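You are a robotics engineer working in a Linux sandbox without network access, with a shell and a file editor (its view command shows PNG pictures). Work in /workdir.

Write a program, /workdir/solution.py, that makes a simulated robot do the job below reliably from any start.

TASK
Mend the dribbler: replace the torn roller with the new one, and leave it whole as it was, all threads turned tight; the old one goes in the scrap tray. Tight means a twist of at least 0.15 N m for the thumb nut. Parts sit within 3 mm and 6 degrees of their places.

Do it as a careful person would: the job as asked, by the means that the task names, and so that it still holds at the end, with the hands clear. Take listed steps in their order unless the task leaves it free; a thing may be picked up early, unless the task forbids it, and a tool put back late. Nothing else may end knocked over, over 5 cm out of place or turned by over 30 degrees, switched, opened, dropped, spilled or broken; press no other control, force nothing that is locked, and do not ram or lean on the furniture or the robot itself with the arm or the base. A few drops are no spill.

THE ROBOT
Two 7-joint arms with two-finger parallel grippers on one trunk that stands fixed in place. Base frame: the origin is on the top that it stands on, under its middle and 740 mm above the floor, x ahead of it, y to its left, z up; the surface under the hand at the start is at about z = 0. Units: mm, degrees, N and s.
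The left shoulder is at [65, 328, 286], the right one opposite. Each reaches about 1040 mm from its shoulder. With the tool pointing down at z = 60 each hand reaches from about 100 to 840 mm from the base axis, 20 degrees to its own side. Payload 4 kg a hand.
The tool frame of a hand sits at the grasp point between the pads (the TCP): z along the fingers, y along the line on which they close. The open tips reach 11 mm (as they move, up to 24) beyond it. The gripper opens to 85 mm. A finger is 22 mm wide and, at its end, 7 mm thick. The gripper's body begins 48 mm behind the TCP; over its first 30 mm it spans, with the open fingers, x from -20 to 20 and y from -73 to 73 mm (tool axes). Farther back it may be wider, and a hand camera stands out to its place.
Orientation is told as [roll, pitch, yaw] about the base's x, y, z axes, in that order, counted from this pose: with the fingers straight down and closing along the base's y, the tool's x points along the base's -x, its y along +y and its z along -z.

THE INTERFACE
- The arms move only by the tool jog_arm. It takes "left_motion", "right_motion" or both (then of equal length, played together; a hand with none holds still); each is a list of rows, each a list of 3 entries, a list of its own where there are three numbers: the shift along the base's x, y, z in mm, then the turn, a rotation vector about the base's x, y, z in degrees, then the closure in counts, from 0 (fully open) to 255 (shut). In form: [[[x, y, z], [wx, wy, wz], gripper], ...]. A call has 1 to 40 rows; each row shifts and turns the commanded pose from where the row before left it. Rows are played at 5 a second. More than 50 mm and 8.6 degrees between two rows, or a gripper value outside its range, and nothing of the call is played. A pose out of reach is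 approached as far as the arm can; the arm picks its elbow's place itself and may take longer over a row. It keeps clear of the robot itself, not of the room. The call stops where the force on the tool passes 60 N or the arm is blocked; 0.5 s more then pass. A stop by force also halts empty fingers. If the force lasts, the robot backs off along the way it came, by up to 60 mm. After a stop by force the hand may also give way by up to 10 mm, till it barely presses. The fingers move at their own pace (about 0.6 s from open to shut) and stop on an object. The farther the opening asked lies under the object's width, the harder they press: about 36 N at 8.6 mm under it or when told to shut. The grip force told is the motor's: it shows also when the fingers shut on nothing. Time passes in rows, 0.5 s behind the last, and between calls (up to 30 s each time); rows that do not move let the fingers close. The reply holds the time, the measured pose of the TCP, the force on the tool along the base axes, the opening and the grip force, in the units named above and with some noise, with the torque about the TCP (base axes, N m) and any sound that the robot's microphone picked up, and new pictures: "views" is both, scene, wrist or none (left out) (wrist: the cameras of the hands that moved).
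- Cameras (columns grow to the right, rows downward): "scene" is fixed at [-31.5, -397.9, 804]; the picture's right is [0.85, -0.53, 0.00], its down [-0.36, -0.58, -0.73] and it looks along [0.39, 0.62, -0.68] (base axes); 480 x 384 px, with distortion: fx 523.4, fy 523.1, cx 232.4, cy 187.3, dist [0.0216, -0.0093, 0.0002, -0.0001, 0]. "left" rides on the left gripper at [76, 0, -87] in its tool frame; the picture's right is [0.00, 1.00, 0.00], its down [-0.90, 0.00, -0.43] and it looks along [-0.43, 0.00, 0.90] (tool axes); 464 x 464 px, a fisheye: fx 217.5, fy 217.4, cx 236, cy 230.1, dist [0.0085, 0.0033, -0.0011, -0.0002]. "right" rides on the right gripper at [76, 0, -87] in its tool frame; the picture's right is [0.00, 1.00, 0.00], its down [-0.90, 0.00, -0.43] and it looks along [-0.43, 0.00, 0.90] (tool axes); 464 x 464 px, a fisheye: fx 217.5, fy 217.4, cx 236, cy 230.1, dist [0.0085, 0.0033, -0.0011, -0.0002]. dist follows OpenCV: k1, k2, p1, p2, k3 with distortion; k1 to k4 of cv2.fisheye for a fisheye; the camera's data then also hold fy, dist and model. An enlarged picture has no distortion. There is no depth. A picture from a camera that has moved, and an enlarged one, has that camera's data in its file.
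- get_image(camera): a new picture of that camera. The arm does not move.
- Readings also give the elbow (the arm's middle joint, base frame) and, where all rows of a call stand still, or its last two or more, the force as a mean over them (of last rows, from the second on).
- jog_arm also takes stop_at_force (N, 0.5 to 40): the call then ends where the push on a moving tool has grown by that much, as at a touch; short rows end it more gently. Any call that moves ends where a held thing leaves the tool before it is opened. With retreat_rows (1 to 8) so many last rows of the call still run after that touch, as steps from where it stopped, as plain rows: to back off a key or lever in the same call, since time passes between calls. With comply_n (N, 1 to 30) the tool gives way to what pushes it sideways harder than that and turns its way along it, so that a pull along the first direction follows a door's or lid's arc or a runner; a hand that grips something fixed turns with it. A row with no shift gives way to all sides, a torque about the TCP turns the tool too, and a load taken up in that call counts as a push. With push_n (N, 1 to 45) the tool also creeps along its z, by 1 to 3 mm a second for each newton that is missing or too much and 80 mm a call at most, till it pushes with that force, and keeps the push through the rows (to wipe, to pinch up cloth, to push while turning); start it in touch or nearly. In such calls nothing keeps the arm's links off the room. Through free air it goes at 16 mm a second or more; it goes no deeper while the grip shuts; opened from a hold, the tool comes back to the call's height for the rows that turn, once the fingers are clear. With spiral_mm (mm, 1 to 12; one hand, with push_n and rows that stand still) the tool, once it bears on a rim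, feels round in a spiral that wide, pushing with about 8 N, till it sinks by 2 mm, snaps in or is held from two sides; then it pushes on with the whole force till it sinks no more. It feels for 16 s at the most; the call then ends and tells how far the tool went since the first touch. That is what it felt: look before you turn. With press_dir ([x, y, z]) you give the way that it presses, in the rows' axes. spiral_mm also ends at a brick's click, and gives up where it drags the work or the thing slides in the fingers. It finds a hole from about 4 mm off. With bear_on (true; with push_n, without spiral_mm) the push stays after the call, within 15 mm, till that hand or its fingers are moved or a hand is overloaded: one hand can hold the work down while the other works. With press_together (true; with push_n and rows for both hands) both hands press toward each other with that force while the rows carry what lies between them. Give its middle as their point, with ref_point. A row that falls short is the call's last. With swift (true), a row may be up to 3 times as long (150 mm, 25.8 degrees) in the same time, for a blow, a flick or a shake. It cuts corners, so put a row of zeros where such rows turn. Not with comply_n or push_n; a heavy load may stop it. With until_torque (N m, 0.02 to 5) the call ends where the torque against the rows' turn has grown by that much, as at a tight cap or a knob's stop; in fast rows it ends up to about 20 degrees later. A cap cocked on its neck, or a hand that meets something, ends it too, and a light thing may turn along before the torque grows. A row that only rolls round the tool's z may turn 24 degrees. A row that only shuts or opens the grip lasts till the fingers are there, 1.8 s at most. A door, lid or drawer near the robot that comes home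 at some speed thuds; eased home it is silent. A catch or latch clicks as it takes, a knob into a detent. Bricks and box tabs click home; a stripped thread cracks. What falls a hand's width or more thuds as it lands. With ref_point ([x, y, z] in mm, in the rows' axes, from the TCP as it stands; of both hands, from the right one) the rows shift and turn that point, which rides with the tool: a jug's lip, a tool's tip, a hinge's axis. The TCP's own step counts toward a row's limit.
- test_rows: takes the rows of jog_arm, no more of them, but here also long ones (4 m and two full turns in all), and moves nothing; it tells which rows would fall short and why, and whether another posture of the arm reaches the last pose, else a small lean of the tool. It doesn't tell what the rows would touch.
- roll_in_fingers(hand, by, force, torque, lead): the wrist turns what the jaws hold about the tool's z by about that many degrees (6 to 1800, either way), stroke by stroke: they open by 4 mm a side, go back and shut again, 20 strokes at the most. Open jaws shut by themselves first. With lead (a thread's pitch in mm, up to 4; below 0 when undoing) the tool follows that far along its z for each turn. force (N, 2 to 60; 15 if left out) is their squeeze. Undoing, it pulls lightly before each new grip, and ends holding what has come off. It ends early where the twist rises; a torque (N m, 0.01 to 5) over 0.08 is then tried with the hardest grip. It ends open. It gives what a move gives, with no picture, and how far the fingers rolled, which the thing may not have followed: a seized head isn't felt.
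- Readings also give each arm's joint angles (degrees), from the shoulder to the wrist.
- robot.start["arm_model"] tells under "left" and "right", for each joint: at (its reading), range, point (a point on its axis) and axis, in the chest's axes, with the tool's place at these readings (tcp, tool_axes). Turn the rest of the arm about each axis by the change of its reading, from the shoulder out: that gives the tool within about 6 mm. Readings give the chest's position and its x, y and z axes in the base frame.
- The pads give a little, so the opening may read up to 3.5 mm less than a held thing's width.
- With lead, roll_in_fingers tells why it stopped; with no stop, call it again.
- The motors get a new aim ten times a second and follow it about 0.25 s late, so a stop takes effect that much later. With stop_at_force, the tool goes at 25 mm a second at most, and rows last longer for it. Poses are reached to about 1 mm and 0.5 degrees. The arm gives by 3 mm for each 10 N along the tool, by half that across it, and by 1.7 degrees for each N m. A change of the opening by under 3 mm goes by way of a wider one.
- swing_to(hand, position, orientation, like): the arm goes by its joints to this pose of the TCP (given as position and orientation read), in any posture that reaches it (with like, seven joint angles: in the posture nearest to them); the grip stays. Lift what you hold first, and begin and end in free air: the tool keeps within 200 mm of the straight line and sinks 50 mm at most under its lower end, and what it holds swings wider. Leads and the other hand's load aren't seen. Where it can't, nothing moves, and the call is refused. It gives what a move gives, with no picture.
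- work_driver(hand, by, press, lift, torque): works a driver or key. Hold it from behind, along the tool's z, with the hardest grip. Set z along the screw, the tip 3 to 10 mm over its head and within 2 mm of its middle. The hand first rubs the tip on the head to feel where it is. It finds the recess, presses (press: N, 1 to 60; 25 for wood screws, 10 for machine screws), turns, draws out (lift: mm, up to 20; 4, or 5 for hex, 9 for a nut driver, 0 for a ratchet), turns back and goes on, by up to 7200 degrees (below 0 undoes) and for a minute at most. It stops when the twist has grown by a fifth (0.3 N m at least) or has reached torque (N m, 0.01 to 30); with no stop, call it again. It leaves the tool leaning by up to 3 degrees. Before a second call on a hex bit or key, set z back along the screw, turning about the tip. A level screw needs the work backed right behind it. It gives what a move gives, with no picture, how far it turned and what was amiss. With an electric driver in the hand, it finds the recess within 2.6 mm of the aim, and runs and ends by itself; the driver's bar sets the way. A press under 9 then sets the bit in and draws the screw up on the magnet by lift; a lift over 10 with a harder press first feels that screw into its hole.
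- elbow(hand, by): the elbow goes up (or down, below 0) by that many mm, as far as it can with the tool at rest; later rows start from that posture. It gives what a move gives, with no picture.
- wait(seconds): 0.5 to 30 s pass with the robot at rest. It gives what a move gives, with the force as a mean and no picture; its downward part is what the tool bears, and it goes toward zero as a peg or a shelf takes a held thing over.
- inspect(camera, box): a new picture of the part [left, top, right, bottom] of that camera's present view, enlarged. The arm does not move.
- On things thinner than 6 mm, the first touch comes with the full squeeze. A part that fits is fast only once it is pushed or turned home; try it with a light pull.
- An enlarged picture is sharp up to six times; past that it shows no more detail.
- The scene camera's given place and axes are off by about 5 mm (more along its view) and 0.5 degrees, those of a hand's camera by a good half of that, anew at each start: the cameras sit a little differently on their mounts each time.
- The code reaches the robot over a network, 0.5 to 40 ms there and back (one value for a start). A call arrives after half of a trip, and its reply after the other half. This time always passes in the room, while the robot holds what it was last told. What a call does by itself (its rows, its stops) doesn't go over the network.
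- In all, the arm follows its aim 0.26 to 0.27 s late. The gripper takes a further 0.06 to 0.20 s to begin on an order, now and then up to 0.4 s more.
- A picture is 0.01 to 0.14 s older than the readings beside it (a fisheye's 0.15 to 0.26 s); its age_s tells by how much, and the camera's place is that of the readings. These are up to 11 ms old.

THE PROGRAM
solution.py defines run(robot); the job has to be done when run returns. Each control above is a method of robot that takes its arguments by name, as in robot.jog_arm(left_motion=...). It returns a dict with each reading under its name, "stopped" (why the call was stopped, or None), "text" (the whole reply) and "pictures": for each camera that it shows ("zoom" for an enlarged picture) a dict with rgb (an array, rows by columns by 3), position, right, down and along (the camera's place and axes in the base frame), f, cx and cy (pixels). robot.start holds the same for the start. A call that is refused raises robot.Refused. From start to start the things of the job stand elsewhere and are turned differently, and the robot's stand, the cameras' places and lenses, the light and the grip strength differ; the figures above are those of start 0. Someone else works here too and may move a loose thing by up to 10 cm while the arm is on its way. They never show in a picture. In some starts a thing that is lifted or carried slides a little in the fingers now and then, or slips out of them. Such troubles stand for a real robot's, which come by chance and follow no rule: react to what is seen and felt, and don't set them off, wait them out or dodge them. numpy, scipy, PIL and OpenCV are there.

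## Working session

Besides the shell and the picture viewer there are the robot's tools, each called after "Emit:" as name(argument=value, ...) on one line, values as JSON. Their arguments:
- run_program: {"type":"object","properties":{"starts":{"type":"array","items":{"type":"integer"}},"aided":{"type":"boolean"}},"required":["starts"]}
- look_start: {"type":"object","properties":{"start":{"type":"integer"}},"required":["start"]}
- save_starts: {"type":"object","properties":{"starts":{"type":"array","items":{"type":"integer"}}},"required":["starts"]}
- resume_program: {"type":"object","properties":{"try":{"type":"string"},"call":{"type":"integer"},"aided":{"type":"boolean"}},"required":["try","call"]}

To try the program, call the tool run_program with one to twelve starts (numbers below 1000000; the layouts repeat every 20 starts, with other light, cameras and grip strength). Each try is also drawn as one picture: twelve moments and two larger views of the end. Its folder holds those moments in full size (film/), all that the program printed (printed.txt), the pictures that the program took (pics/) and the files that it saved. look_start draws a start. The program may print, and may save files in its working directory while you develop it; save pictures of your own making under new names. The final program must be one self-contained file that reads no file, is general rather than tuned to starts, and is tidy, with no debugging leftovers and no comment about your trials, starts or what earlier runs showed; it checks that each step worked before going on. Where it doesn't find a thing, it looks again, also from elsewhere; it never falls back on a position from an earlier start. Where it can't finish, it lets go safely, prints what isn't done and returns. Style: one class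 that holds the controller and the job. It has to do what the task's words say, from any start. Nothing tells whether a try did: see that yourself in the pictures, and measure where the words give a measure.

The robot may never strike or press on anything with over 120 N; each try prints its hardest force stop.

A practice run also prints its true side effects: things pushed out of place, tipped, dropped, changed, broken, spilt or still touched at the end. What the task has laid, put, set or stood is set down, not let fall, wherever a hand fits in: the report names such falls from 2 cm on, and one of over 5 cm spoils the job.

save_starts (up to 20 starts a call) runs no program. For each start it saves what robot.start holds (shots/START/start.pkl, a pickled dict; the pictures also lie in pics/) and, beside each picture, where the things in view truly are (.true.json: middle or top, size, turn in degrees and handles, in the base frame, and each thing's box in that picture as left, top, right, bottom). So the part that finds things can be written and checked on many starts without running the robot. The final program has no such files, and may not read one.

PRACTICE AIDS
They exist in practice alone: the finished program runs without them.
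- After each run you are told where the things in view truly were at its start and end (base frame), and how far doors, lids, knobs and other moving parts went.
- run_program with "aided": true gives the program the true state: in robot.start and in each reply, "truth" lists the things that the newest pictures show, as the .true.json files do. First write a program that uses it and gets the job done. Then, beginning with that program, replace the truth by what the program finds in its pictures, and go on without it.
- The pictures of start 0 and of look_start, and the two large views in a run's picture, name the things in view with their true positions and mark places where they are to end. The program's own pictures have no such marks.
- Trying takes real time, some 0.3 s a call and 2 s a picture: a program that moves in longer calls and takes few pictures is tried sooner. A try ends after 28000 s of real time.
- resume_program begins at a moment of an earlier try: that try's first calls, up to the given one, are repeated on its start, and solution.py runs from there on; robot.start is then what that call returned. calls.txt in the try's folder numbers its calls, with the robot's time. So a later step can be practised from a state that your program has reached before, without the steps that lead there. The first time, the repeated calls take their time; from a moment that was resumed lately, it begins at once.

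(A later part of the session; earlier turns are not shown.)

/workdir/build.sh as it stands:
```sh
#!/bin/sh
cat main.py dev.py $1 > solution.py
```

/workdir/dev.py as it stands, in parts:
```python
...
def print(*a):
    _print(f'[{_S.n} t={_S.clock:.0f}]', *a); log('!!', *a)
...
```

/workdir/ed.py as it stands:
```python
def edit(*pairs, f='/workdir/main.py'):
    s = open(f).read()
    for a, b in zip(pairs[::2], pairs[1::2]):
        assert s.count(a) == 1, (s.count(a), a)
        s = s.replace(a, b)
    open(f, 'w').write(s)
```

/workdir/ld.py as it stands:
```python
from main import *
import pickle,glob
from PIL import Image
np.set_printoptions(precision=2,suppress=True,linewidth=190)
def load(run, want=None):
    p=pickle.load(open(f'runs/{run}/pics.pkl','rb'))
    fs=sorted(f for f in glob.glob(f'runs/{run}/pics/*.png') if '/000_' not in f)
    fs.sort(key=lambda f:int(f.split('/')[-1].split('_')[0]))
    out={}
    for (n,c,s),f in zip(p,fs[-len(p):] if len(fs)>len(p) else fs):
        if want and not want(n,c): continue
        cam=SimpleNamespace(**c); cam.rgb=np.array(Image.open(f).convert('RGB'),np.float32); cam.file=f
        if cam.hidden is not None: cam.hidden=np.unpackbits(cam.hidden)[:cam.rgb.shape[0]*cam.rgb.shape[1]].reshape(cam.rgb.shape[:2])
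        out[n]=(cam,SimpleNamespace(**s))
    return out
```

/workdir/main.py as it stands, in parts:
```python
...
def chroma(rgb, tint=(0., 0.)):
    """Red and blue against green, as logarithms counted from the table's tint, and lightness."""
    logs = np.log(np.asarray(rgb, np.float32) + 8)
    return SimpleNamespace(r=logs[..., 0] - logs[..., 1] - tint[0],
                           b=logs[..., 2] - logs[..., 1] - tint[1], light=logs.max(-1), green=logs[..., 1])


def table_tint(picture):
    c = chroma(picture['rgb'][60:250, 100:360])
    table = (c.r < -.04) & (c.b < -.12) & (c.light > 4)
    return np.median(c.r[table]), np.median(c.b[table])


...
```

View /workdir/m.png

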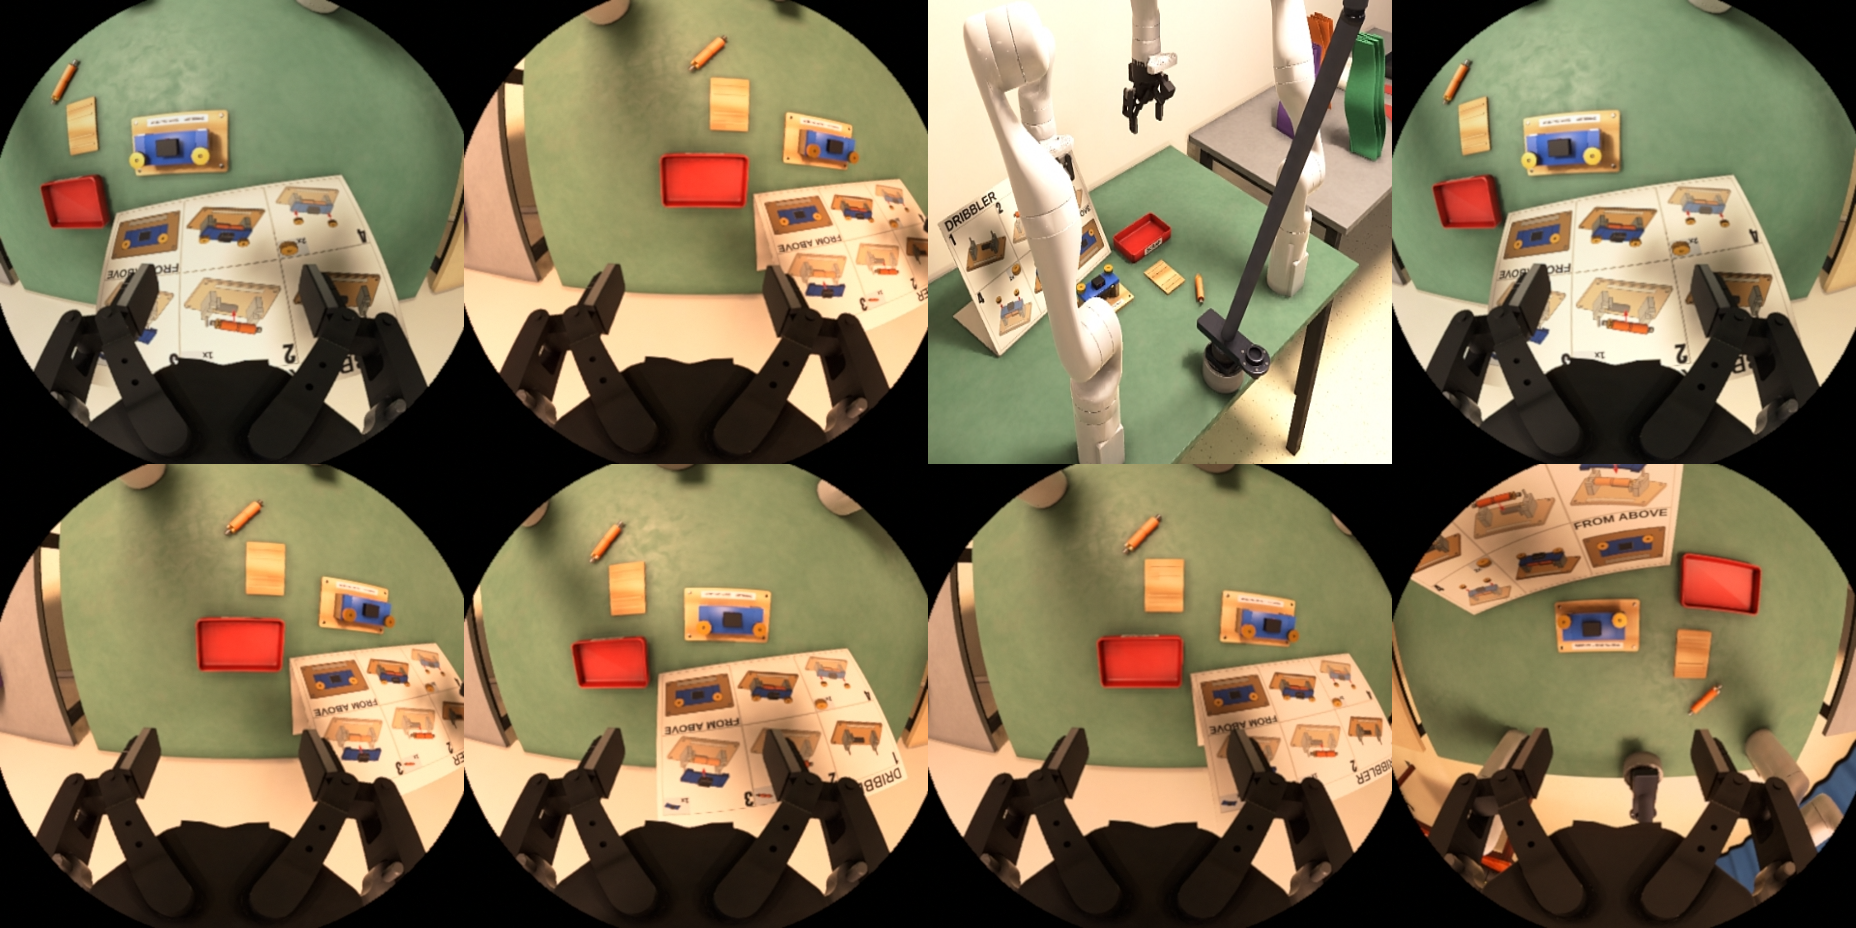

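```bash
cd /workdir && ls shots | wc -l && ls *.py | tr '\n' ' ' && cat > t70.py <<'EOF'
import glob, cv2, numpy as np, warnings
import main as M
np.set_printoptions(precision=3, suppress=True, linewidth=200)
rows=[]
fs = glob.glob('shots/*/pics/000_right.png')+glob.glob('shots/*/pics/000_left.png')+glob.glob('runs/*/pics/000_right.png')+glob.glob('runs/*/pics/000_left.png')
seen=set()
for f in sorted(fs):
    key=(f.split('/')[1].split('start')[-1], f[-8:])
    if key in seen: continue
    seen.add(key)
    rgb=cv2.imread(f)[...,::-1]
    c=M.chroma(rgb[60:250,100:360])
    t=(c.r<-.04)&(c.b<-.12)&(c.light>4)
    H,xe,ye=np.histogram2d(c.r.ravel(),c.b.ravel(),bins=[np.arange(-1,1,.02)]*2)
    H=cv2.GaussianBlur(H,(0,0),1.5)
    i,j=np.unravel_index(H.argmax(),H.shape)
    rows.append((key,t.mean(),np.median(c.r[t]) if t.any() else np.nan,np.median(c.b[t]) if t.any() else np.nan,xe[i]+.01,ye[j]+.01,np.median(c.light)))
rows.sort(key=lambda r:-r[4])
print(len(rows))
for r in rows[:25]+rows[-6:]: print(r[0],np.array(r[1:]))
a=np.array([r[1:] for r in rows]); print(np.nanpercentile(a,[0,1,10,50,90,99,100],axis=0))
EOF
python3 t70.py
```

```text
120
base.py chk.py dev.py e1.py e10.py e11.py e12.py e13.py e14.py e15.py e16.py e17.py e18.py e19.py e2.py e20.py e21.py e22.py e23.py e24.py e25.py e26.py e27.py e28.py e29.py e3.py e30.py e31.py e32.py e33.py e34.py e35.py e36.py e37.py e4.py e5.py e6.py e7.py e8.py e9.py ed.py ld.py main.py main_lightgrip.py main_v1.py main_v2.py main_v3.py main_v4.py main_v5.py main_v6.py main_v7.py main_v8.py main_v9.py main_v9a.py main_v9pre.py mk1.py mk2.py mont.py ov.py solution.py st1.py t1.py t10.py t11.py t12.py t13.py t14.py t15.py t16.py t17.py t18.py t19.py t2.py t20.py t21.py t22.py t23.py t24.py t25.py t26.py t27.py t28.py t29.py t3.py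 t30.py t31.py t32.py t33.py t34.py t35.py t36.py t37.py t38.py t39.py t4.py t40.py t41.py t42.py t5.py t50.py t51.py t52.py t53.py t54.py t55.py t56.py t57.py t58.py t59.py t6.py t60.py t61.py t62.py t63.py t64.py t65.py t66.py t7.py t8.py t9.py tr.py tw1.py tw2.py tw3.py tw4.py tw5.py tw6.py v1.py vis0.py x1.py x2.py 296
('225', 'left.png') [ 0.375 -0.097 -0.341  0.15  -0.23   5.124]
('222', 'left.png') [ 0.25  -0.094 -0.317  0.11  -0.19   5.247]
('262', 'left.png') [ 0.25  -0.117 -0.308  0.11  -0.19   5.13 ]
('42', 'left.png') [ 0.299 -0.105 -0.252  0.09  -0.11   5.209]
('282', 'left.png') [ 0.362 -0.118 -0.29   0.09  -0.17   5.198]
('2', 'left.png') [ 0.239 -0.153 -0.241  0.05  -0.11   5.242]
('272', 'left.png') [ 0.279 -0.154 -0.259  0.05  -0.13   5.236]
('292', 'left.png') [ 0.374 -0.182 -0.253  0.05  -0.13   5.043]
('74', 'ight.png') [ 0.       nan    nan  0.03  -0.39   5.124]
('66', 'left.png') [ 0.366 -0.059 -0.318 -0.05  -0.31   4.913]
('242', 'left.png') [ 0.369 -0.076 -0.336 -0.07  -0.33   5.03 ]
('279', 'ight.png') [ 0.698 -0.095 -0.306 -0.09  -0.31   4.844]
('296', 'left.png') [ 0.739 -0.089 -0.33  -0.09  -0.33   5.094]
('208', 'ight.png') [ 0.622 -0.095 -0.309 -0.09  -0.31   5.043]
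('12', 'ight.png') [ 0.809 -0.103 -0.294 -0.09  -0.29   5.063]
('286', 'left.png') [ 0.788 -0.1   -0.313 -0.09  -0.31   5.03 ]
('4', 'left.png') [ 0.46  -0.098 -0.338 -0.09  -0.33   4.977]
('59', 'left.png') [ 0.734 -0.117 -0.298 -0.11  -0.29   5.063]
('62', 'left.png') [ 0.333 -0.113 -0.313 -0.11  -0.31   5.38 ]
('65', 'left.png') [ 0.62  -0.112 -0.284 -0.11  -0.29   5.176]
('65', 'ight.png') [ 0.735 -0.108 -0.281 -0.11  -0.29   5.069]
('66', 'ight.png') [ 0.716 -0.118 -0.272 -0.11  -0.27   4.86 ]
('67', 'left.png') [ 0.63  -0.104 -0.318 -0.11  -0.31   4.956]
('200', 'ight.png') [ 0.734 -0.104 -0.292 -0.11  -0.29   5.063]
('78', 'ight.png') [ 0.724 -0.106 -0.28  -0.11  -0.29   5.024]
('229', 'left.png') [ 0.572 -0.195 -0.268 -0.21  -0.27   4.977]
('233', 'left.png') [ 0.634 -0.197 -0.288 -0.21  -0.29   5.153]
('230', 'ight.png') [ 0.747 -0.234 -0.237 -0.23  -0.23   4.913]
('271', 'left.png') [ 0.772 -0.211 -0.215 -0.23  -0.23   5.1  ]
('231', 'ight.png') [ 0.78  -0.244 -0.186 -0.25  -0.19   4.949]
('78', 'left.png') [ 0.578 -0.268 -0.212 -0.27  -0.21   5.063]
[[ 0.    -0.268 -0.353 -0.27  -0.39   4.779]
 [ 0.25  -0.213 -0.338 -0.23  -0.35   4.842]
 [ 0.505 -0.182 -0.309 -0.19  -0.31   4.949]
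 [ 0.712 -0.15  -0.276 -0.15  -0.27   5.056]
 [ 0.809 -0.117 -0.234 -0.11  -0.23   5.182]
 [ 0.87  -0.094 -0.211  0.091 -0.13   5.348]
 [ 0.897 -0.059 -0.186  0.15  -0.11   5.394]]
```

```bash
cd /workdir && cat > e38.py <<'EOF'
from ed import edit
edit('''def table_tint(picture):
    c = chroma(picture['rgb'][60:250, 100:360])
    table = (c.r < -.04) & (c.b < -.12) & (c.light > 4)
    return np.median(c.r[table]), np.median(c.b[table])
''', '''def table_tint(picture):
    """Whatever the camera's colour cast, the table is the least red of the large areas in view."""
    c = chroma(picture['rgb'][60:250, 100:360])
    hues = np.stack([c.r, c.b], -1)[c.light > np.median(c.light) - 1]
    table = hues[:, 0] <= np.percentile(hues[:, 0], 20)
    for _ in range(4):
        tint = np.median(hues[table], axis=0)
        table = norm(hues - tint, axis=1) < .1
    return tint
''')
EOF
python3 e38.py && cat > t71.py <<'EOF'
import glob, cv2, numpy as np, warnings, sys
warnings.simplefilter('ignore')
import main as M, main_v9 as V
np.set_printoptions(precision=3, suppress=True, linewidth=200)
fs = glob.glob('shots/*/pics/000_right.png')+glob.glob('shots/*/pics/000_left.png')+glob.glob('runs/*/pics/000_right.png')+glob.glob('runs/*/pics/000_left.png')
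seen=set(); rows=[]
for f in sorted(fs):
    key=(f.split('/')[1].split('start')[-1], f[-8:])
    if key in seen: continue
    seen.add(key)
    p={'rgb':cv2.imread(f)[...,::-1]}
    a,b=M.table_tint(p),np.array(V.table_tint(p))
    rows.append((np.nan_to_num(np.linalg.norm(a-b),nan=9),key,a,b))
rows.sort(key=lambda r:-r[0])
for r in rows[:8]: print(*r)
EOF
python3 t71.py; head -40 t62.py t63.py t64.py t65.py | cut -c1-170 | head -120
```

```text
9.0 ('74', 'ight.png') [ 0.028 -0.391] [nan nan]
0.013963134 ('66', 'left.png') [-0.047 -0.311] [-0.059 -0.318]
0.013809018 ('242', 'left.png') [-0.063 -0.331] [-0.076 -0.336]
0.010287558 ('259', 'left.png') [-0.162 -0.323] [-0.156 -0.315]
0.0057580387 ('225', 'left.png') [-0.093 -0.336] [-0.097 -0.341]
0.0056294436 ('291', 'left.png') [-0.171 -0.285] [-0.168 -0.281]
0.00526426 ('4', 'left.png') [-0.094 -0.335] [-0.098 -0.338]
0.0041253525 ('201', 'left.png') [-0.158 -0.338] [-0.154 -0.336]
==> t62.py <==
from ov import *
import main as M
D=load('048_start40')
ims=[]
for n in (256,294,332):
    cam,s=D[n]
    p,q=M.best_fit([cam],s.tool@s.held,M.NEW_ROLLER.outlines,[3,.4,3,.1,3,.4],s.tool[:3,:3])
    print(n,(inv(s.tool)@p)[:3,3],q,s.held[:3,3])
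    ims.append(overlay(cam,p,M.NEW_ROLLER.outlines))
for n in (256,294,332): ims.append(D[n][0].rgb.astype(np.uint8))
sheet(ims,3)

==> t63.py <==
from ov import *
import main as M, os, re
from multiprocessing import Pool
def one(run):
    L=open(f'runs/{run}/log.txt').read().split('\n'); ns=[]
    for i,l in enumerate(L):
        if '> measure_load' in l:
            ns+=[int(x.split()[0][1:]) for x in L[i+1:i+3] if ' inspect ' in x]
    D=load(run,lambda n,c:n in ns); out=[]
    for n,(cam,s) in D.items():
        t=[t for t in s.truth if t['name']==s.load or s.load=='bridge' and 'bridge' in t['name']]
        if not t: continue
        t=min(t,key=lambda t:norm(np.array(t['centre'])-s.tool[:3,3]))
        cam.rgb=cam.rgb.astype(np.uint8)
        out.append((run,n,cam,s,t))
    return out
runs=[r for r in sorted(os.listdir('runs')) if r[:3]>='046' and os.path.exists(f'runs/{r}/pics.pkl')]
with Pool(2) as p: H=sum(p.map(one,runs,1),[])
pickle.dump(H,open('held.pkl','wb'))
for run,n,cam,s,t in H:
    if s.load!='new roller': continue
    cam.rgb=cam.rgb.astype(np.float32)
    g=s.tool@s.held
    p,q=M.best_fit([cam],g,M.NEW_ROLLER.outlines,[3,.4,3,.1,3,.4],s.tool[:3,:3])
    p2,q2=M.fit_pose([cam],g,M.NEW_ROLLER.outlines,[3,.4,3,.1,3,.4],s.tool[:3,:3],(6,4,3))
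    tr=frame(t['centre'],g[:3,:3])
    eye=apply(inv(tr),cam.pose[:3,3])
    info=''
    if eye[0]<RUBBER[0]:
        pts=lambda r:[[RUBBER[0],r*np.sin(a),-r*np.cos(a)] for a in (-.9,-.7,.7,.9)]
        a,b=colours(cam,apply(p2,pts(6.5))),colours(cam,apply(p2,pts(13)))
        info=f'face r {a.r.mean():.2f} b {a.b.mean():.2f} l {a.light.mean():.2f} o {orange(a).mean():.2f} | behind r {b.r.mean():.2f} b {b.b.mean():.2f} l {b.light.mean()
    print(run[2:],n,'guess',(inv(tr)@g)[:3,3].round(1),'fit',(inv(tr)@p)[:3,3].round(1),round(q,2),'near',(inv(tr)@p2)[:3,3].round(1),round(q2,2),info)

==> t64.py <==
from ov import *
import main as M, main_v9a as O
from t53 import gained, start_green
H=pickle.load(open('held.pkl','rb'))
rng=np.random.default_rng(0)
for L in (0,60,80,100,185,205):
    E={M:[],O:[]}
    for run,n,cam,s,t in H:
        if s.load!='new roller': continue
        cam.rgb=cam.rgb.astype(np.float32); g0=start_green(run)
        if L and L<g0 and g0>150: continue
        c=gained(cam,(L or g0)/g0); g=s.tool@s.held; tr=frame(t['centre'],g[:3,:3])
        for m in (M,O):
            p,q=m.best_fit([c],g,m.NEW_ROLLER.outlines,[3,.4,3,.1,3,.4],s.tool[:3,:3])
            E[m].append((norm((inv(tr)@p)[:3,3]),q))
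    for m in (O,M):
        a=np.array(E[m]); print(L,m.__name__,len(a),'err',np.median(a[:,0]).round(1),np.sort(a[:,0])[-4:].round(1),'q',np.median(a[:,1]).round(2),a[:,1].min().round(2))
print(sorted({(round(float(start_green(r))),r[9:]) for r,*_ in H}))

==> t65.py <==
import re, glob, numpy as np, sys
np.set_printoptions(suppress=True, linewidth=200)
num = lambda s: np.array([float(v) for v in re.findall(r'-?\d+\.?\d*(?:e-?\d+)?', s)])
R=[]
for f in sorted(glob.glob('runs/*/log.txt')):
    if f < 'runs/' + sys.argv[1]: continue
    L = [l for l in open(f).read().split('\n') if ' fit [' not in l]
    d=[num(l) for l in L if l.strip().startswith('dribbler [')]
    if not d: continue
    d=d[0]; a=np.radians(d[5]); M=np.array([[np.cos(a), np.sin(a), 0], [-np.sin(a), np.cos(a), 0], [0, 0, 1]])
    loc=lambda p:M@(p[:3]-d[:3])
    pos=lambda l:num(l[l.index('[', l.index('}') if '}' in l[:60] else 0):])[:3]
    for i,l in enumerate(L):
        if 'thumb nut slipped' not in l: continue
        inj=any('INJECT' in x for x in L[i-6:i])
        calls=[x for x in L[max(i-25,0):i] if re.match(r'\s*#\d+ \d+ \d+r',x)]
        p=loc(pos(calls[-1])); prev=next((loc(pos(x)) for x in calls[::-1] if np.linalg.norm(loc(pos(x))-p)>4),p)
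        end=None; state='?'
        for k,x in enumerate(L[i+1:i+400]):
            if 'not to be seen' in x: state='LOST'; break
            if '> locate thumb nut' in x:
                r=next((y for y in L[i+2+k:i+22+k] if y.strip().startswith(('= ','!!'))),'')
                if r.strip().startswith('= '):
                    v=num(r); end=loc(v); state='rim' if abs(v[4])>50 or abs(v[3])>50 else 'flat'; break
        R.append((f[5:-8],inj,prev,p,end,state))
for r in R:
    dist=np.linalg.norm((r[4]-r[3])[:2]) if r[4] is not None else 999
    if dist>float(sys.argv[2]): print(r[0],'inj' if r[1] else 'NAT',r[2].round(),'->',r[3].round(),'end',None if r[4] is None else r[4].round(),r[5],round(dist))
print(len(R),sum(not r[1] for r in R))
```

Emit:
save_starts(starts=[300,301,302,303,304,305,306,307,308,309,310,311,312,313,314,315,316,317,318,319])

```text
shots/300: start.pkl, pics/000_scene.true.json, pics/000_right.true.json, pics/000_left.true.json
shots/301: start.pkl, pics/000_scene.true.json, pics/000_right.true.json, pics/000_left.true.json
shots/302: start.pkl, pics/000_scene.true.json, pics/000_right.true.json, pics/000_left.true.json
shots/303: start.pkl, pics/000_scene.true.json, pics/000_right.true.json, pics/000_left.true.json
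shots/304: start.pkl, pics/000_scene.true.json, pics/000_right.true.json, pics/000_left.true.json
shots/305: start.pkl, pics/000_scene.true.json, pics/000_right.true.json, pics/000_left.true.json
shots/306: start.pkl, pics/000_scene.true.json, pics/000_right.true.json, pics/000_left.true.json
shots/307: start.pkl, pics/000_scene.true.json, pics/000_right.true.json, pics/000_left.true.json
shots/308: start.pkl, pics/000_scene.true.json, pics/000_right.true.json, pics/000_left.true.json
shots/309: start.pkl, pics/000_scene.true.json, pics/000_right.true.json, pics/000_left.true.json
shots/310: start.pkl, pics/000_scene.true.json, pics/000_right.true.json, pics/000_left.true.json
shots/311: start.pkl, pics/000_scene.true.json, pics/000_right.true.json, pics/000_left.true.json
shots/312: start.pkl, pics/000_scene.true.json, pics/000_right.true.json, pics/000_left.true.json
shots/313: start.pkl, pics/000_scene.true.json, pics/000_right.true.json, pics/000_left.true.json
shots/314: start.pkl, pics/000_scene.true.json, pics/000_right.true.json, pics/000_left.true.json
shots/315: start.pkl, pics/000_scene.true.json, pics/000_right.true.json, pics/000_left.true.json
shots/316: start.pkl, pics/000_scene.true.json, pics/000_right.true.json, pics/000_left.true.json
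shots/317: start.pkl, pics/000_scene.true.json, pics/000_right.true.json, pics/000_left.true.json
shots/318: start.pkl, pics/000_scene.true.json, pics/000_right.true.json, pics/000_left.true.json
shots/319: start.pkl, pics/000_scene.true.json, pics/000_right.true.json, pics/000_left.true.json
```

```bash
cd /workdir && ./build.sh; cat t53.py | head -80; cat ov.py; nproc; df -h . | tail -1
```

```text
# close-up fits under other exposures
from ld import *
import sys, copy, collections, re
from multiprocessing import Pool
import main as M
def start_green(run):
    rgb=np.array(Image.open(f'runs/{run}/pics/000_right.png').convert('RGB'),np.float32)
    part=rgb[60:250,100:360]; c=chroma(part); t=(c.r<-.04)&(c.b<-.12)&(c.light>4)
    return np.median(part[t][:,1])
def gained(cam,g):
    c=copy.copy(cam); c.rgb=np.clip(cam.rgb*g,0,255); return c
ITEMS={i.name:i for i in (M.NEW_ROLLER,M.NUT,M.BRIDGE,M.TORN_ROLLER)}
nums=lambda s:[float(v) for v in re.findall(r'-?\d+\.?\d*(?:e-?\d+)?',s)]
def pose_of(v): return frame(v[:3],Rotation.from_euler('xyz',v[3:6],degrees=True).as_matrix())
def cases(run):
    L=open(f'runs/{run}/log.txt').read().split('\n'); out=[]
    for i,l in enumerate(L):
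        m=re.match(r'(\s*)> locate (.*?) \. ',l); k=re.match(r'(\s*)> measure_load',l)
        if m or k:
            ins=[]; d=len((m or k).group(1))
            for x in L[i+1:i+200]:
                if len(x)-len(x.lstrip())<=d: break
                if ' inspect ' in x: ins.append(int(x.split()[0][1:]))
                if m and x.strip().startswith('= ') and len(ins)==2: out.append(('loc',m.group(2),ins,pose_of(nums(x)))); break
                if k and x.strip().startswith('held'): out.append(('held',None,ins,pose_of(nums(x.split('world')[1])))); break
    return out
LEVELS=(100,185,205,225)
WANT=sys.argv[1:]
def one(run):
    D=load(run,lambda n,c:c['dist'] is None); g0=start_green(run); res=[]; rng=np.random.default_rng(1)
    for kind,name,ins,ref in cases(run):
        name=name or D[ins[0]][1].load; item=ITEMS[name]
        if WANT and not any(w in name for w in WANT): continue
        d=rng.normal(size=6)
        for L in (g0,)+LEVELS:
            cams=[gained(D[n][0],L/g0) for n in ins]
            if kind=='loc':
                pose,q=M.fit_part(cams,item,nudged(ref,d*[3,3,1,0,0,2])); ok=q>.55
            else:
                s=D[ins[0]][1]
                pose,q=M.best_fit(cams,nudged(ref,d*[1.5,0,.7,0,1,0],s.tool[:3,:3]),item.outlines,[3,.4,3,.1,3,.4],s.tool[:3,:3]); ok=q>.4
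            e=inv(ref)@pose; ang=norm(turn_vector(e[:3,:3])) if item is not M.NUT else np.degrees(np.arccos(np.clip(e[2,2],-1,1)))
            res.append((run,ins[0],0 if L==g0 else L,kind+' '+name,ok,norm(e[:3,3]),ang,q))
    if not WANT or 'cal' in WANT:
        ns=sorted(D)[:6]; drib=D[sorted(D)[7]][1].dribbler; mount0=D[ns[0]][1].mount; mount1=D[sorted(D)[7]][1].mount; d0=D[ns[0]][1].dribbler
        for L in (g0,)+LEVELS:
            cams=[gained(D[n][0],L/g0) for n in ns]
            def scene(x):
                pose, slip = d0 @ level(x[0], x[1], 0, x[2]), nudged(np.eye(4), x[3:])
                moved = [SimpleNamespace(**{**vars(cam), 'pose': cam.pose @ slip}) for cam in cams]
                return [(cam, *item) for cam in moved for item in ((pose, M.PLATE_OUTLINE), (pose @ BRIDGE_SEAT, M.BRIDGE_OUTLINE))]
            x,q=M.fit(scene,[8, 8, 5, 3, 3, 3, .5, .5, .5])
            e=inv(drib)@d0@level(x[0],x[1],0,x[2]); em=inv(mount1)@mount0@nudged(np.eye(4),x[3:])
            res.append((run,ns[0],0 if L==g0 else L,'cal',q>.5,max(norm(e[:3,3]),norm(em[:3,3])),norm(turn_vector(e[:3,:3])),q))
    return res
if __name__=='__main__':
    runs=[f'046_start{k}' for k in (48,42,296,269,219,283,277,271,40,279,231,230)]
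    with Pool(2) as p: res=sum(p.map(one,runs,1),[])
    pickle.dump(res,open('t53.pkl','wb'))
    for k in dict.fromkeys(r[3] for r in res):
        print(f'{k:16}',end='')
        for L in (0,)+LEVELS:
            a=np.array([r[4:] for r in res if r[3]==k and r[2]==L],float); g=a[:,0]>0
            print(f'| {L}: ok {g.sum()}/{len(a)} bad {np.sum(g&((a[:,1]>2)|(a[:,2]>4)))} e{a[g,1].max():.1f} q{np.median(a[:,3]):.2f}',end=' ')
        print()
from ld import *
def overlay(cam, pose, outlines, extra=None, reach=6, scale=1):
    img=np.ascontiguousarray(cam.rgb.clip(0,255).astype(np.uint8))
    if scale!=1: img=cv2.resize(img,None,fx=scale,fy=scale,interpolation=cv2.INTER_CUBIC)
    S=lambda p: tuple(int(round(v)) for v in (np.array(p)+.5)*scale-.5)
    for o in outlines:
        px=project(cam,apply(pose,o.rim(cam,pose)))
        for a,b in zip(px,np.roll(px,-1,0)): cv2.line(img,S(a),S(b),(0,255,255),1)
        pts,n,m,_=trace(cam,pose,o,reach)
        for p in m: cv2.circle(img,S(p),1,(255,0,255),-1)
    if cam.hidden is not None:
        h=cv2.resize(cam.hidden,img.shape[1::-1],interpolation=cv2.INTER_NEAREST)
        cs=cv2.findContours(h,cv2.RETR_LIST,cv2.CHAIN_APPROX_NONE)[0]; cv2.drawContours(img,cs,-1,(255,255,0),1)
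    return img
def sheet(imgs, cols, name='m.png'):
    h=max(i.shape[0] for i in imgs); w=max(i.shape[1] for i in imgs)
    rows=(len(imgs)+cols-1)//cols
    out=np.zeros((rows*h,cols*w,3),np.uint8)
    for k,i in enumerate(imgs): out[k//cols*h:k//cols*h+i.shape[0],k%cols*w:k%cols*w+i.shape[1]]=i
    Image.fromarray(out).save(name)
2
/dev/vda        252G  4.0G   78G   5% /
```

Emit:
save_starts(starts=[320,321,322,323,324,325,326,327,328,329,330,331,332,333,334,335,336,337,338,339])

```text
shots/320: start.pkl, pics/000_scene.true.json, pics/000_right.true.json, pics/000_left.true.json
shots/321: start.pkl, pics/000_scene.true.json, pics/000_right.true.json, pics/000_left.true.json
shots/322: start.pkl, pics/000_scene.true.json, pics/000_right.true.json, pics/000_left.true.json
shots/323: start.pkl, pics/000_scene.true.json, pics/000_right.true.json, pics/000_left.true.json
shots/324: start.pkl, pics/000_scene.true.json, pics/000_right.true.json, pics/000_left.true.json
shots/325: start.pkl, pics/000_scene.true.json, pics/000_right.true.json, pics/000_left.true.json
shots/326: start.pkl, pics/000_scene.true.json, pics/000_right.true.json, pics/000_left.true.json
shots/327: start.pkl, pics/000_scene.true.json, pics/000_right.true.json, pics/000_left.true.json
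shots/328: start.pkl, pics/000_scene.true.json, pics/000_right.true.json, pics/000_left.true.json
shots/329: start.pkl, pics/000_scene.true.json, pics/000_right.true.json, pics/000_left.true.json
shots/330: start.pkl, pics/000_scene.true.json, pics/000_right.true.json, pics/000_left.true.json
shots/331: start.pkl, pics/000_scene.true.json, pics/000_right.true.json, pics/000_left.true.json
shots/332: start.pkl, pics/000_scene.true.json, pics/000_right.true.json, pics/000_left.true.json
shots/333: start.pkl, pics/000_scene.true.json, pics/000_right.true.json, pics/000_left.true.json
shots/334: start.pkl, pics/000_scene.true.json, pics/000_right.true.json, pics/000_left.true.json
shots/335: start.pkl, pics/000_scene.true.json, pics/000_right.true.json, pics/000_left.true.json
shots/336: start.pkl, pics/000_scene.true.json, pics/000_right.true.json, pics/000_left.true.json
shots/337: start.pkl, pics/000_scene.true.json, pics/000_right.true.json, pics/000_left.true.json
shots/338: start.pkl, pics/000_scene.true.json, pics/000_right.true.json, pics/000_left.true.json
shots/339: start.pkl, pics/000_scene.true.json, pics/000_right.true.json, pics/000_left.true.json
```

Emit:
save_starts(starts=[340,341,342,343,344,345,346,347,348,349,350,351,352,353,354,355,356,357,358,359])

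```text
shots/340: start.pkl, pics/000_scene.true.json, pics/000_right.true.json, pics/000_left.true.json
shots/341: start.pkl, pics/000_scene.true.json, pics/000_right.true.json, pics/000_left.true.json
shots/342: start.pkl, pics/000_scene.true.json, pics/000_right.true.json, pics/000_left.true.json
shots/343: start.pkl, pics/000_scene.true.json, pics/000_right.true.json, pics/000_left.true.json
shots/344: start.pkl, pics/000_scene.true.json, pics/000_right.true.json, pics/000_left.true.json
shots/345: start.pkl, pics/000_scene.true.json, pics/000_right.true.json, pics/000_left.true.json
shots/346: start.pkl, pics/000_scene.true.json, pics/000_right.true.json, pics/000_left.true.json
shots/347: start.pkl, pics/000_scene.true.json, pics/000_right.true.json, pics/000_left.true.json
shots/348: start.pkl, pics/000_scene.true.json, pics/000_right.true.json, pics/000_left.true.json
shots/349: start.pkl, pics/000_scene.true.json, pics/000_right.true.json, pics/000_left.true.json
shots/350: start.pkl, pics/000_scene.true.json, pics/000_right.true.json, pics/000_left.true.json
shots/351: start.pkl, pics/000_scene.true.json, pics/000_right.true.json, pics/000_left.true.json
shots/352: start.pkl, pics/000_scene.true.json, pics/000_right.true.json, pics/000_left.true.json
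shots/353: start.pkl, pics/000_scene.true.json, pics/000_right.true.json, pics/000_left.true.json
shots/354: start.pkl, pics/000_scene.true.json, pics/000_right.true.json, pics/000_left.true.json
shots/355: start.pkl, pics/000_scene.true.json, pics/000_right.true.json, pics/000_left.true.json
shots/356: start.pkl, pics/000_scene.true.json, pics/000_right.true.json, pics/000_left.true.json
shots/357: start.pkl, pics/000_scene.true.json, pics/000_right.true.json, pics/000_left.true.json
shots/358: start.pkl, pics/000_scene.true.json, pics/000_right.true.json, pics/000_left.true.json
shots/359: start.pkl, pics/000_scene.true.json, pics/000_right.true.json, pics/000_left.true.json
```

Emit:
save_starts(starts=[360,361,362,363,364,365,366,367,368,369,370,371,372,373,374,375,376,377,378,379])

```text
shots/360: start.pkl, pics/000_scene.true.json, pics/000_right.true.json, pics/000_left.true.json
shots/361: start.pkl, pics/000_scene.true.json, pics/000_right.true.json, pics/000_left.true.json
shots/362: start.pkl, pics/000_scene.true.json, pics/000_right.true.json, pics/000_left.true.json
shots/363: start.pkl, pics/000_scene.true.json, pics/000_right.true.json, pics/000_left.true.json
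shots/364: start.pkl, pics/000_scene.true.json, pics/000_right.true.json, pics/000_left.true.json
shots/365: start.pkl, pics/000_scene.true.json, pics/000_right.true.json, pics/000_left.true.json
shots/366: start.pkl, pics/000_scene.true.json, pics/000_right.true.json, pics/000_left.true.json
shots/367: start.pkl, pics/000_scene.true.json, pics/000_right.true.json, pics/000_left.true.json
shots/368: start.pkl, pics/000_scene.true.json, pics/000_right.true.json, pics/000_left.true.json
shots/369: start.pkl, pics/000_scene.true.json, pics/000_right.true.json, pics/000_left.true.json
shots/370: start.pkl, pics/000_scene.true.json, pics/000_right.true.json, pics/000_left.true.json
shots/371: start.pkl, pics/000_scene.true.json, pics/000_right.true.json, pics/000_left.true.json
shots/372: start.pkl, pics/000_scene.true.json, pics/000_right.true.json, pics/000_left.true.json
shots/373: start.pkl, pics/000_scene.true.json, pics/000_right.true.json, pics/000_left.true.json
shots/374: start.pkl, pics/000_scene.true.json, pics/000_right.true.json, pics/000_left.true.json
shots/375: start.pkl, pics/000_scene.true.json, pics/000_right.true.json, pics/000_left.true.json
shots/376: start.pkl, pics/000_scene.true.json, pics/000_right.true.json, pics/000_left.true.json
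shots/377: start.pkl, pics/000_scene.true.json, pics/000_right.true.json, pics/000_left.true.json
shots/378: start.pkl, pics/000_scene.true.json, pics/000_right.true.json, pics/000_left.true.json
shots/379: start.pkl, pics/000_scene.true.json, pics/000_right.true.json, pics/000_left.true.json
```

Emit:
save_starts(starts=[380,381,382,383,384,385,386,387,388,389,390,391,392,393,394,395,396,397,398,74])

```text
shots/380: start.pkl, pics/000_scene.true.json, pics/000_right.true.json, pics/000_left.true.json
shots/381: start.pkl, pics/000_scene.true.json, pics/000_right.true.json, pics/000_left.true.json
shots/382: start.pkl, pics/000_scene.true.json, pics/000_right.true.json, pics/000_left.true.json
shots/383: start.pkl, pics/000_scene.true.json, pics/000_right.true.json, pics/000_left.true.json
shots/384: start.pkl, pics/000_scene.true.json, pics/000_right.true.json, pics/000_left.true.json
shots/385: start.pkl, pics/000_scene.true.json, pics/000_right.true.json, pics/000_left.true.json
shots/386: start.pkl, pics/000_scene.true.json, pics/000_right.true.json, pics/000_left.true.json
shots/387: start.pkl, pics/000_scene.true.json, pics/000_right.true.json, pics/000_left.true.json
shots/388: start.pkl, pics/000_scene.true.json, pics/000_right.true.json, pics/000_left.true.json
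shots/389: start.pkl, pics/000_scene.true.json, pics/000_right.true.json, pics/000_left.true.json
shots/390: start.pkl, pics/000_scene.true.json, pics/000_right.true.json, pics/000_left.true.json
shots/391: start.pkl, pics/000_scene.true.json, pics/000_right.true.json, pics/000_left.true.json
shots/392: start.pkl, pics/000_scene.true.json, pics/000_right.true.json, pics/000_left.true.json
shots/393: start.pkl, pics/000_scene.true.json, pics/000_right.true.json, pics/000_left.true.json
shots/394: start.pkl, pics/000_scene.true.json, pics/000_right.true.json, pics/000_left.true.json
shots/395: start.pkl, pics/000_scene.true.json, pics/000_right.true.json, pics/000_left.true.json
shots/396: start.pkl, pics/000_scene.true.json, pics/000_right.true.json, pics/000_left.true.json
shots/397: start.pkl, pics/000_scene.true.json, pics/000_right.true.json, pics/000_left.true.json
shots/398: start.pkl, pics/000_scene.true.json, pics/000_right.true.json, pics/000_left.true.json
shots/74: start.pkl, pics/000_scene.true.json, pics/000_right.true.json, pics/000_left.true.json
```

```bash
cd /workdir && head -60 t50.py | cut -c1-200; cat > t72.py <<'EOF'
import glob, cv2, numpy as np, warnings, sys
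import main as M
np.set_printoptions(precision=3, suppress=True, linewidth=200)
for side in ('right','left'):
    fs = glob.glob(f'shots/*/pics/000_{side}.png')+glob.glob(f'runs/*/pics/000_{side}.png')
    seen=set(); rows=[]
    for f in sorted(fs):
        key=int(f.split('/')[1].split('start')[-1].split('_')[0])
        if key in seen: continue
        seen.add(key)
        rgb=cv2.imread(f)[...,::-1]; t=M.table_tint({'rgb':rgb})
        part=rgb[60:250,100:360].astype(np.float32); c=M.chroma(part,t); m=np.hypot(c.r,c.b)<.1
        m=cv2.erode(m.astype(np.uint8),np.ones((5,5)))>0
        noise=np.std((c.r-cv2.blur(c.r,(5,5)))[m])
        g=cv2.cvtColor(rgb,cv2.COLOR_RGB2GRAY).astype(np.float32)[280:400,100:364]
        a=np.hypot(*np.gradient(g)); b=np.hypot(*np.gradient(cv2.GaussianBlur(g,(0,0),2)))
        sharp=np.percentile(a,99)/np.percentile(b,99)
        rows.append((key,t[0],t[1],t[0]-t[1],t[0]+t[1],np.median(part[m][:,1]),noise,sharp))
    a=np.array(rows); print(side,len(a))
    for k,n in enumerate(['r','b','r-b','r+b','green','noise','sharp'],1):
        o=np.argsort(a[:,k]); print(f'{n:6}',[(int(a[i,0]),round(float(a[i,k]),3)) for i in o[:5]],'med',np.median(a[:,k]).round(3),[(int(a[i,0]),round(float(a[i,k]),3)) for i in o[-5:]])
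EOF
python3 t72.py
```

```text
from ov import *
import sys
D=load(sys.argv[1]); at=np.array([float(sys.argv[2]),float(sys.argv[3]),9]); yaw=float(sys.argv[4])
ims=[]
for n in map(int,sys.argv[5:]):
    cam=D[n][0]; v=from_above(cam)
    pts=apply(level(*at,yaw),[[s,0,6] for s in range(-25,26,10)])
    c=colours(cam,pts)
    print(n,'rgb',sample(cam.rgb,project(cam,pts)[None])[0].mean(0).round(),'r',c.r.round(2),'b',c.b.round(2),'or',orange(c).round(2), 'tint',np.round(cam.tint,2),[p[:2,3].round() for _,p in sightings
    i,j=cells(at)
    crop=lambda a: a[i-70:i+40,j-70:j+40]
    rgb=crop(sample(cam.rgb,project(cam,GRID))).astype(np.uint8)
    o=np.repeat((crop(orange(v.c))*255).astype(np.uint8)[...,None],3,2)
    ims+= [cv2.resize(x,None,fx=3,fy=3,interpolation=cv2.INTER_NEAREST) for x in (rgb,o)]
sheet(ims,4)
right 247
r      [(350, -0.333), (231, -0.245), (230, -0.235), (245, -0.201), (56, -0.196)] med -0.149 [(341, -0.092), (312, -0.089), (318, -0.087), (380, -0.057), (74, 0.028)]
b      [(74, -0.391), (40, -0.336), (381, -0.328), (17, -0.323), (349, -0.322)] med -0.276 [(228, -0.207), (231, -0.186), (350, -0.18), (372, -0.174), (342, -0.147)]
r-b    [(350, -0.153), (231, -0.059), (230, 0.002), (372, 0.004), (342, 0.007)] med 0.127 [(279, 0.211), (318, 0.212), (208, 0.214), (380, 0.251), (74, 0.42)]
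r+b    [(350, -0.513), (365, -0.482), (280, -0.473), (381, -0.473), (230, -0.472)] med -0.423 [(210, -0.357), (313, -0.354), (294, -0.354), (372, -0.344), (342, -0.286)]
green  [(381, 105.0), (323, 105.0), (40, 107.0), (17, 107.0), (279, 115.0)] med 145.0 [(362, 185.0), (352, 187.0), (322, 202.0), (48, 206.0), (373, 231.0)]
noise  [(322, 0.004), (48, 0.004), (42, 0.004), (373, 0.004), (352, 0.004)] med 0.005 [(323, 0.006), (364, 0.006), (40, 0.006), (381, 0.006), (230, 0.006)]
sharp  [(2, 1.717), (224, 1.84), (255, 1.845), (337, 1.845), (232, 1.853)] med 2.422 [(251, 2.993), (47, 2.993), (15, 3.005), (214, 3.008), (380, 3.02)]
left 247
r      [(78, -0.269), (390, -0.233), (361, -0.223), (271, -0.214), (364, -0.212)] med -0.15 [(314, -0.081), (302, -0.081), (242, -0.063), (362, -0.052), (66, -0.047)]
b      [(57, -0.355), (237, -0.351), (343, -0.344), (201, -0.338), (225, -0.336)] med -0.28 [(78, -0.212), (69, -0.211), (234, -0.21), (372, -0.202), (361, -0.179)]
r-b    [(78, -0.057), (361, -0.044), (271, 0.003), (390, 0.01), (234, 0.019)] med 0.131 [(296, 0.241), (4, 0.241), (225, 0.243), (66, 0.264), (242, 0.268)]
r+b    [(57, -0.518), (237, -0.511), (40, -0.511), (201, -0.496), (15, -0.494)] med -0.427 [(238, -0.353), (369, -0.348), (372, -0.348), (362, -0.342), (382, -0.341)]
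green  [(259, 98.0), (338, 102.0), (262, 107.0), (40, 112.0), (371, 116.0)] med 143.0 [(398, 181.0), (73, 194.0), (227, 198.0), (217, 201.0), (364, 202.0)]
noise  [(217, 0.004), (227, 0.004), (73, 0.004), (364, 0.004), (252, 0.004)] med 0.005 [(361, 0.006), (262, 0.006), (40, 0.006), (338, 0.006), (259, 0.006)]
sharp  [(354, 1.815), (357, 1.816), (208, 1.852), (4, 1.858), (239, 1.869)] med 2.46 [(206, 3.139), (364, 3.146), (394, 3.152), (71, 3.164), (203, 3.248)]
```

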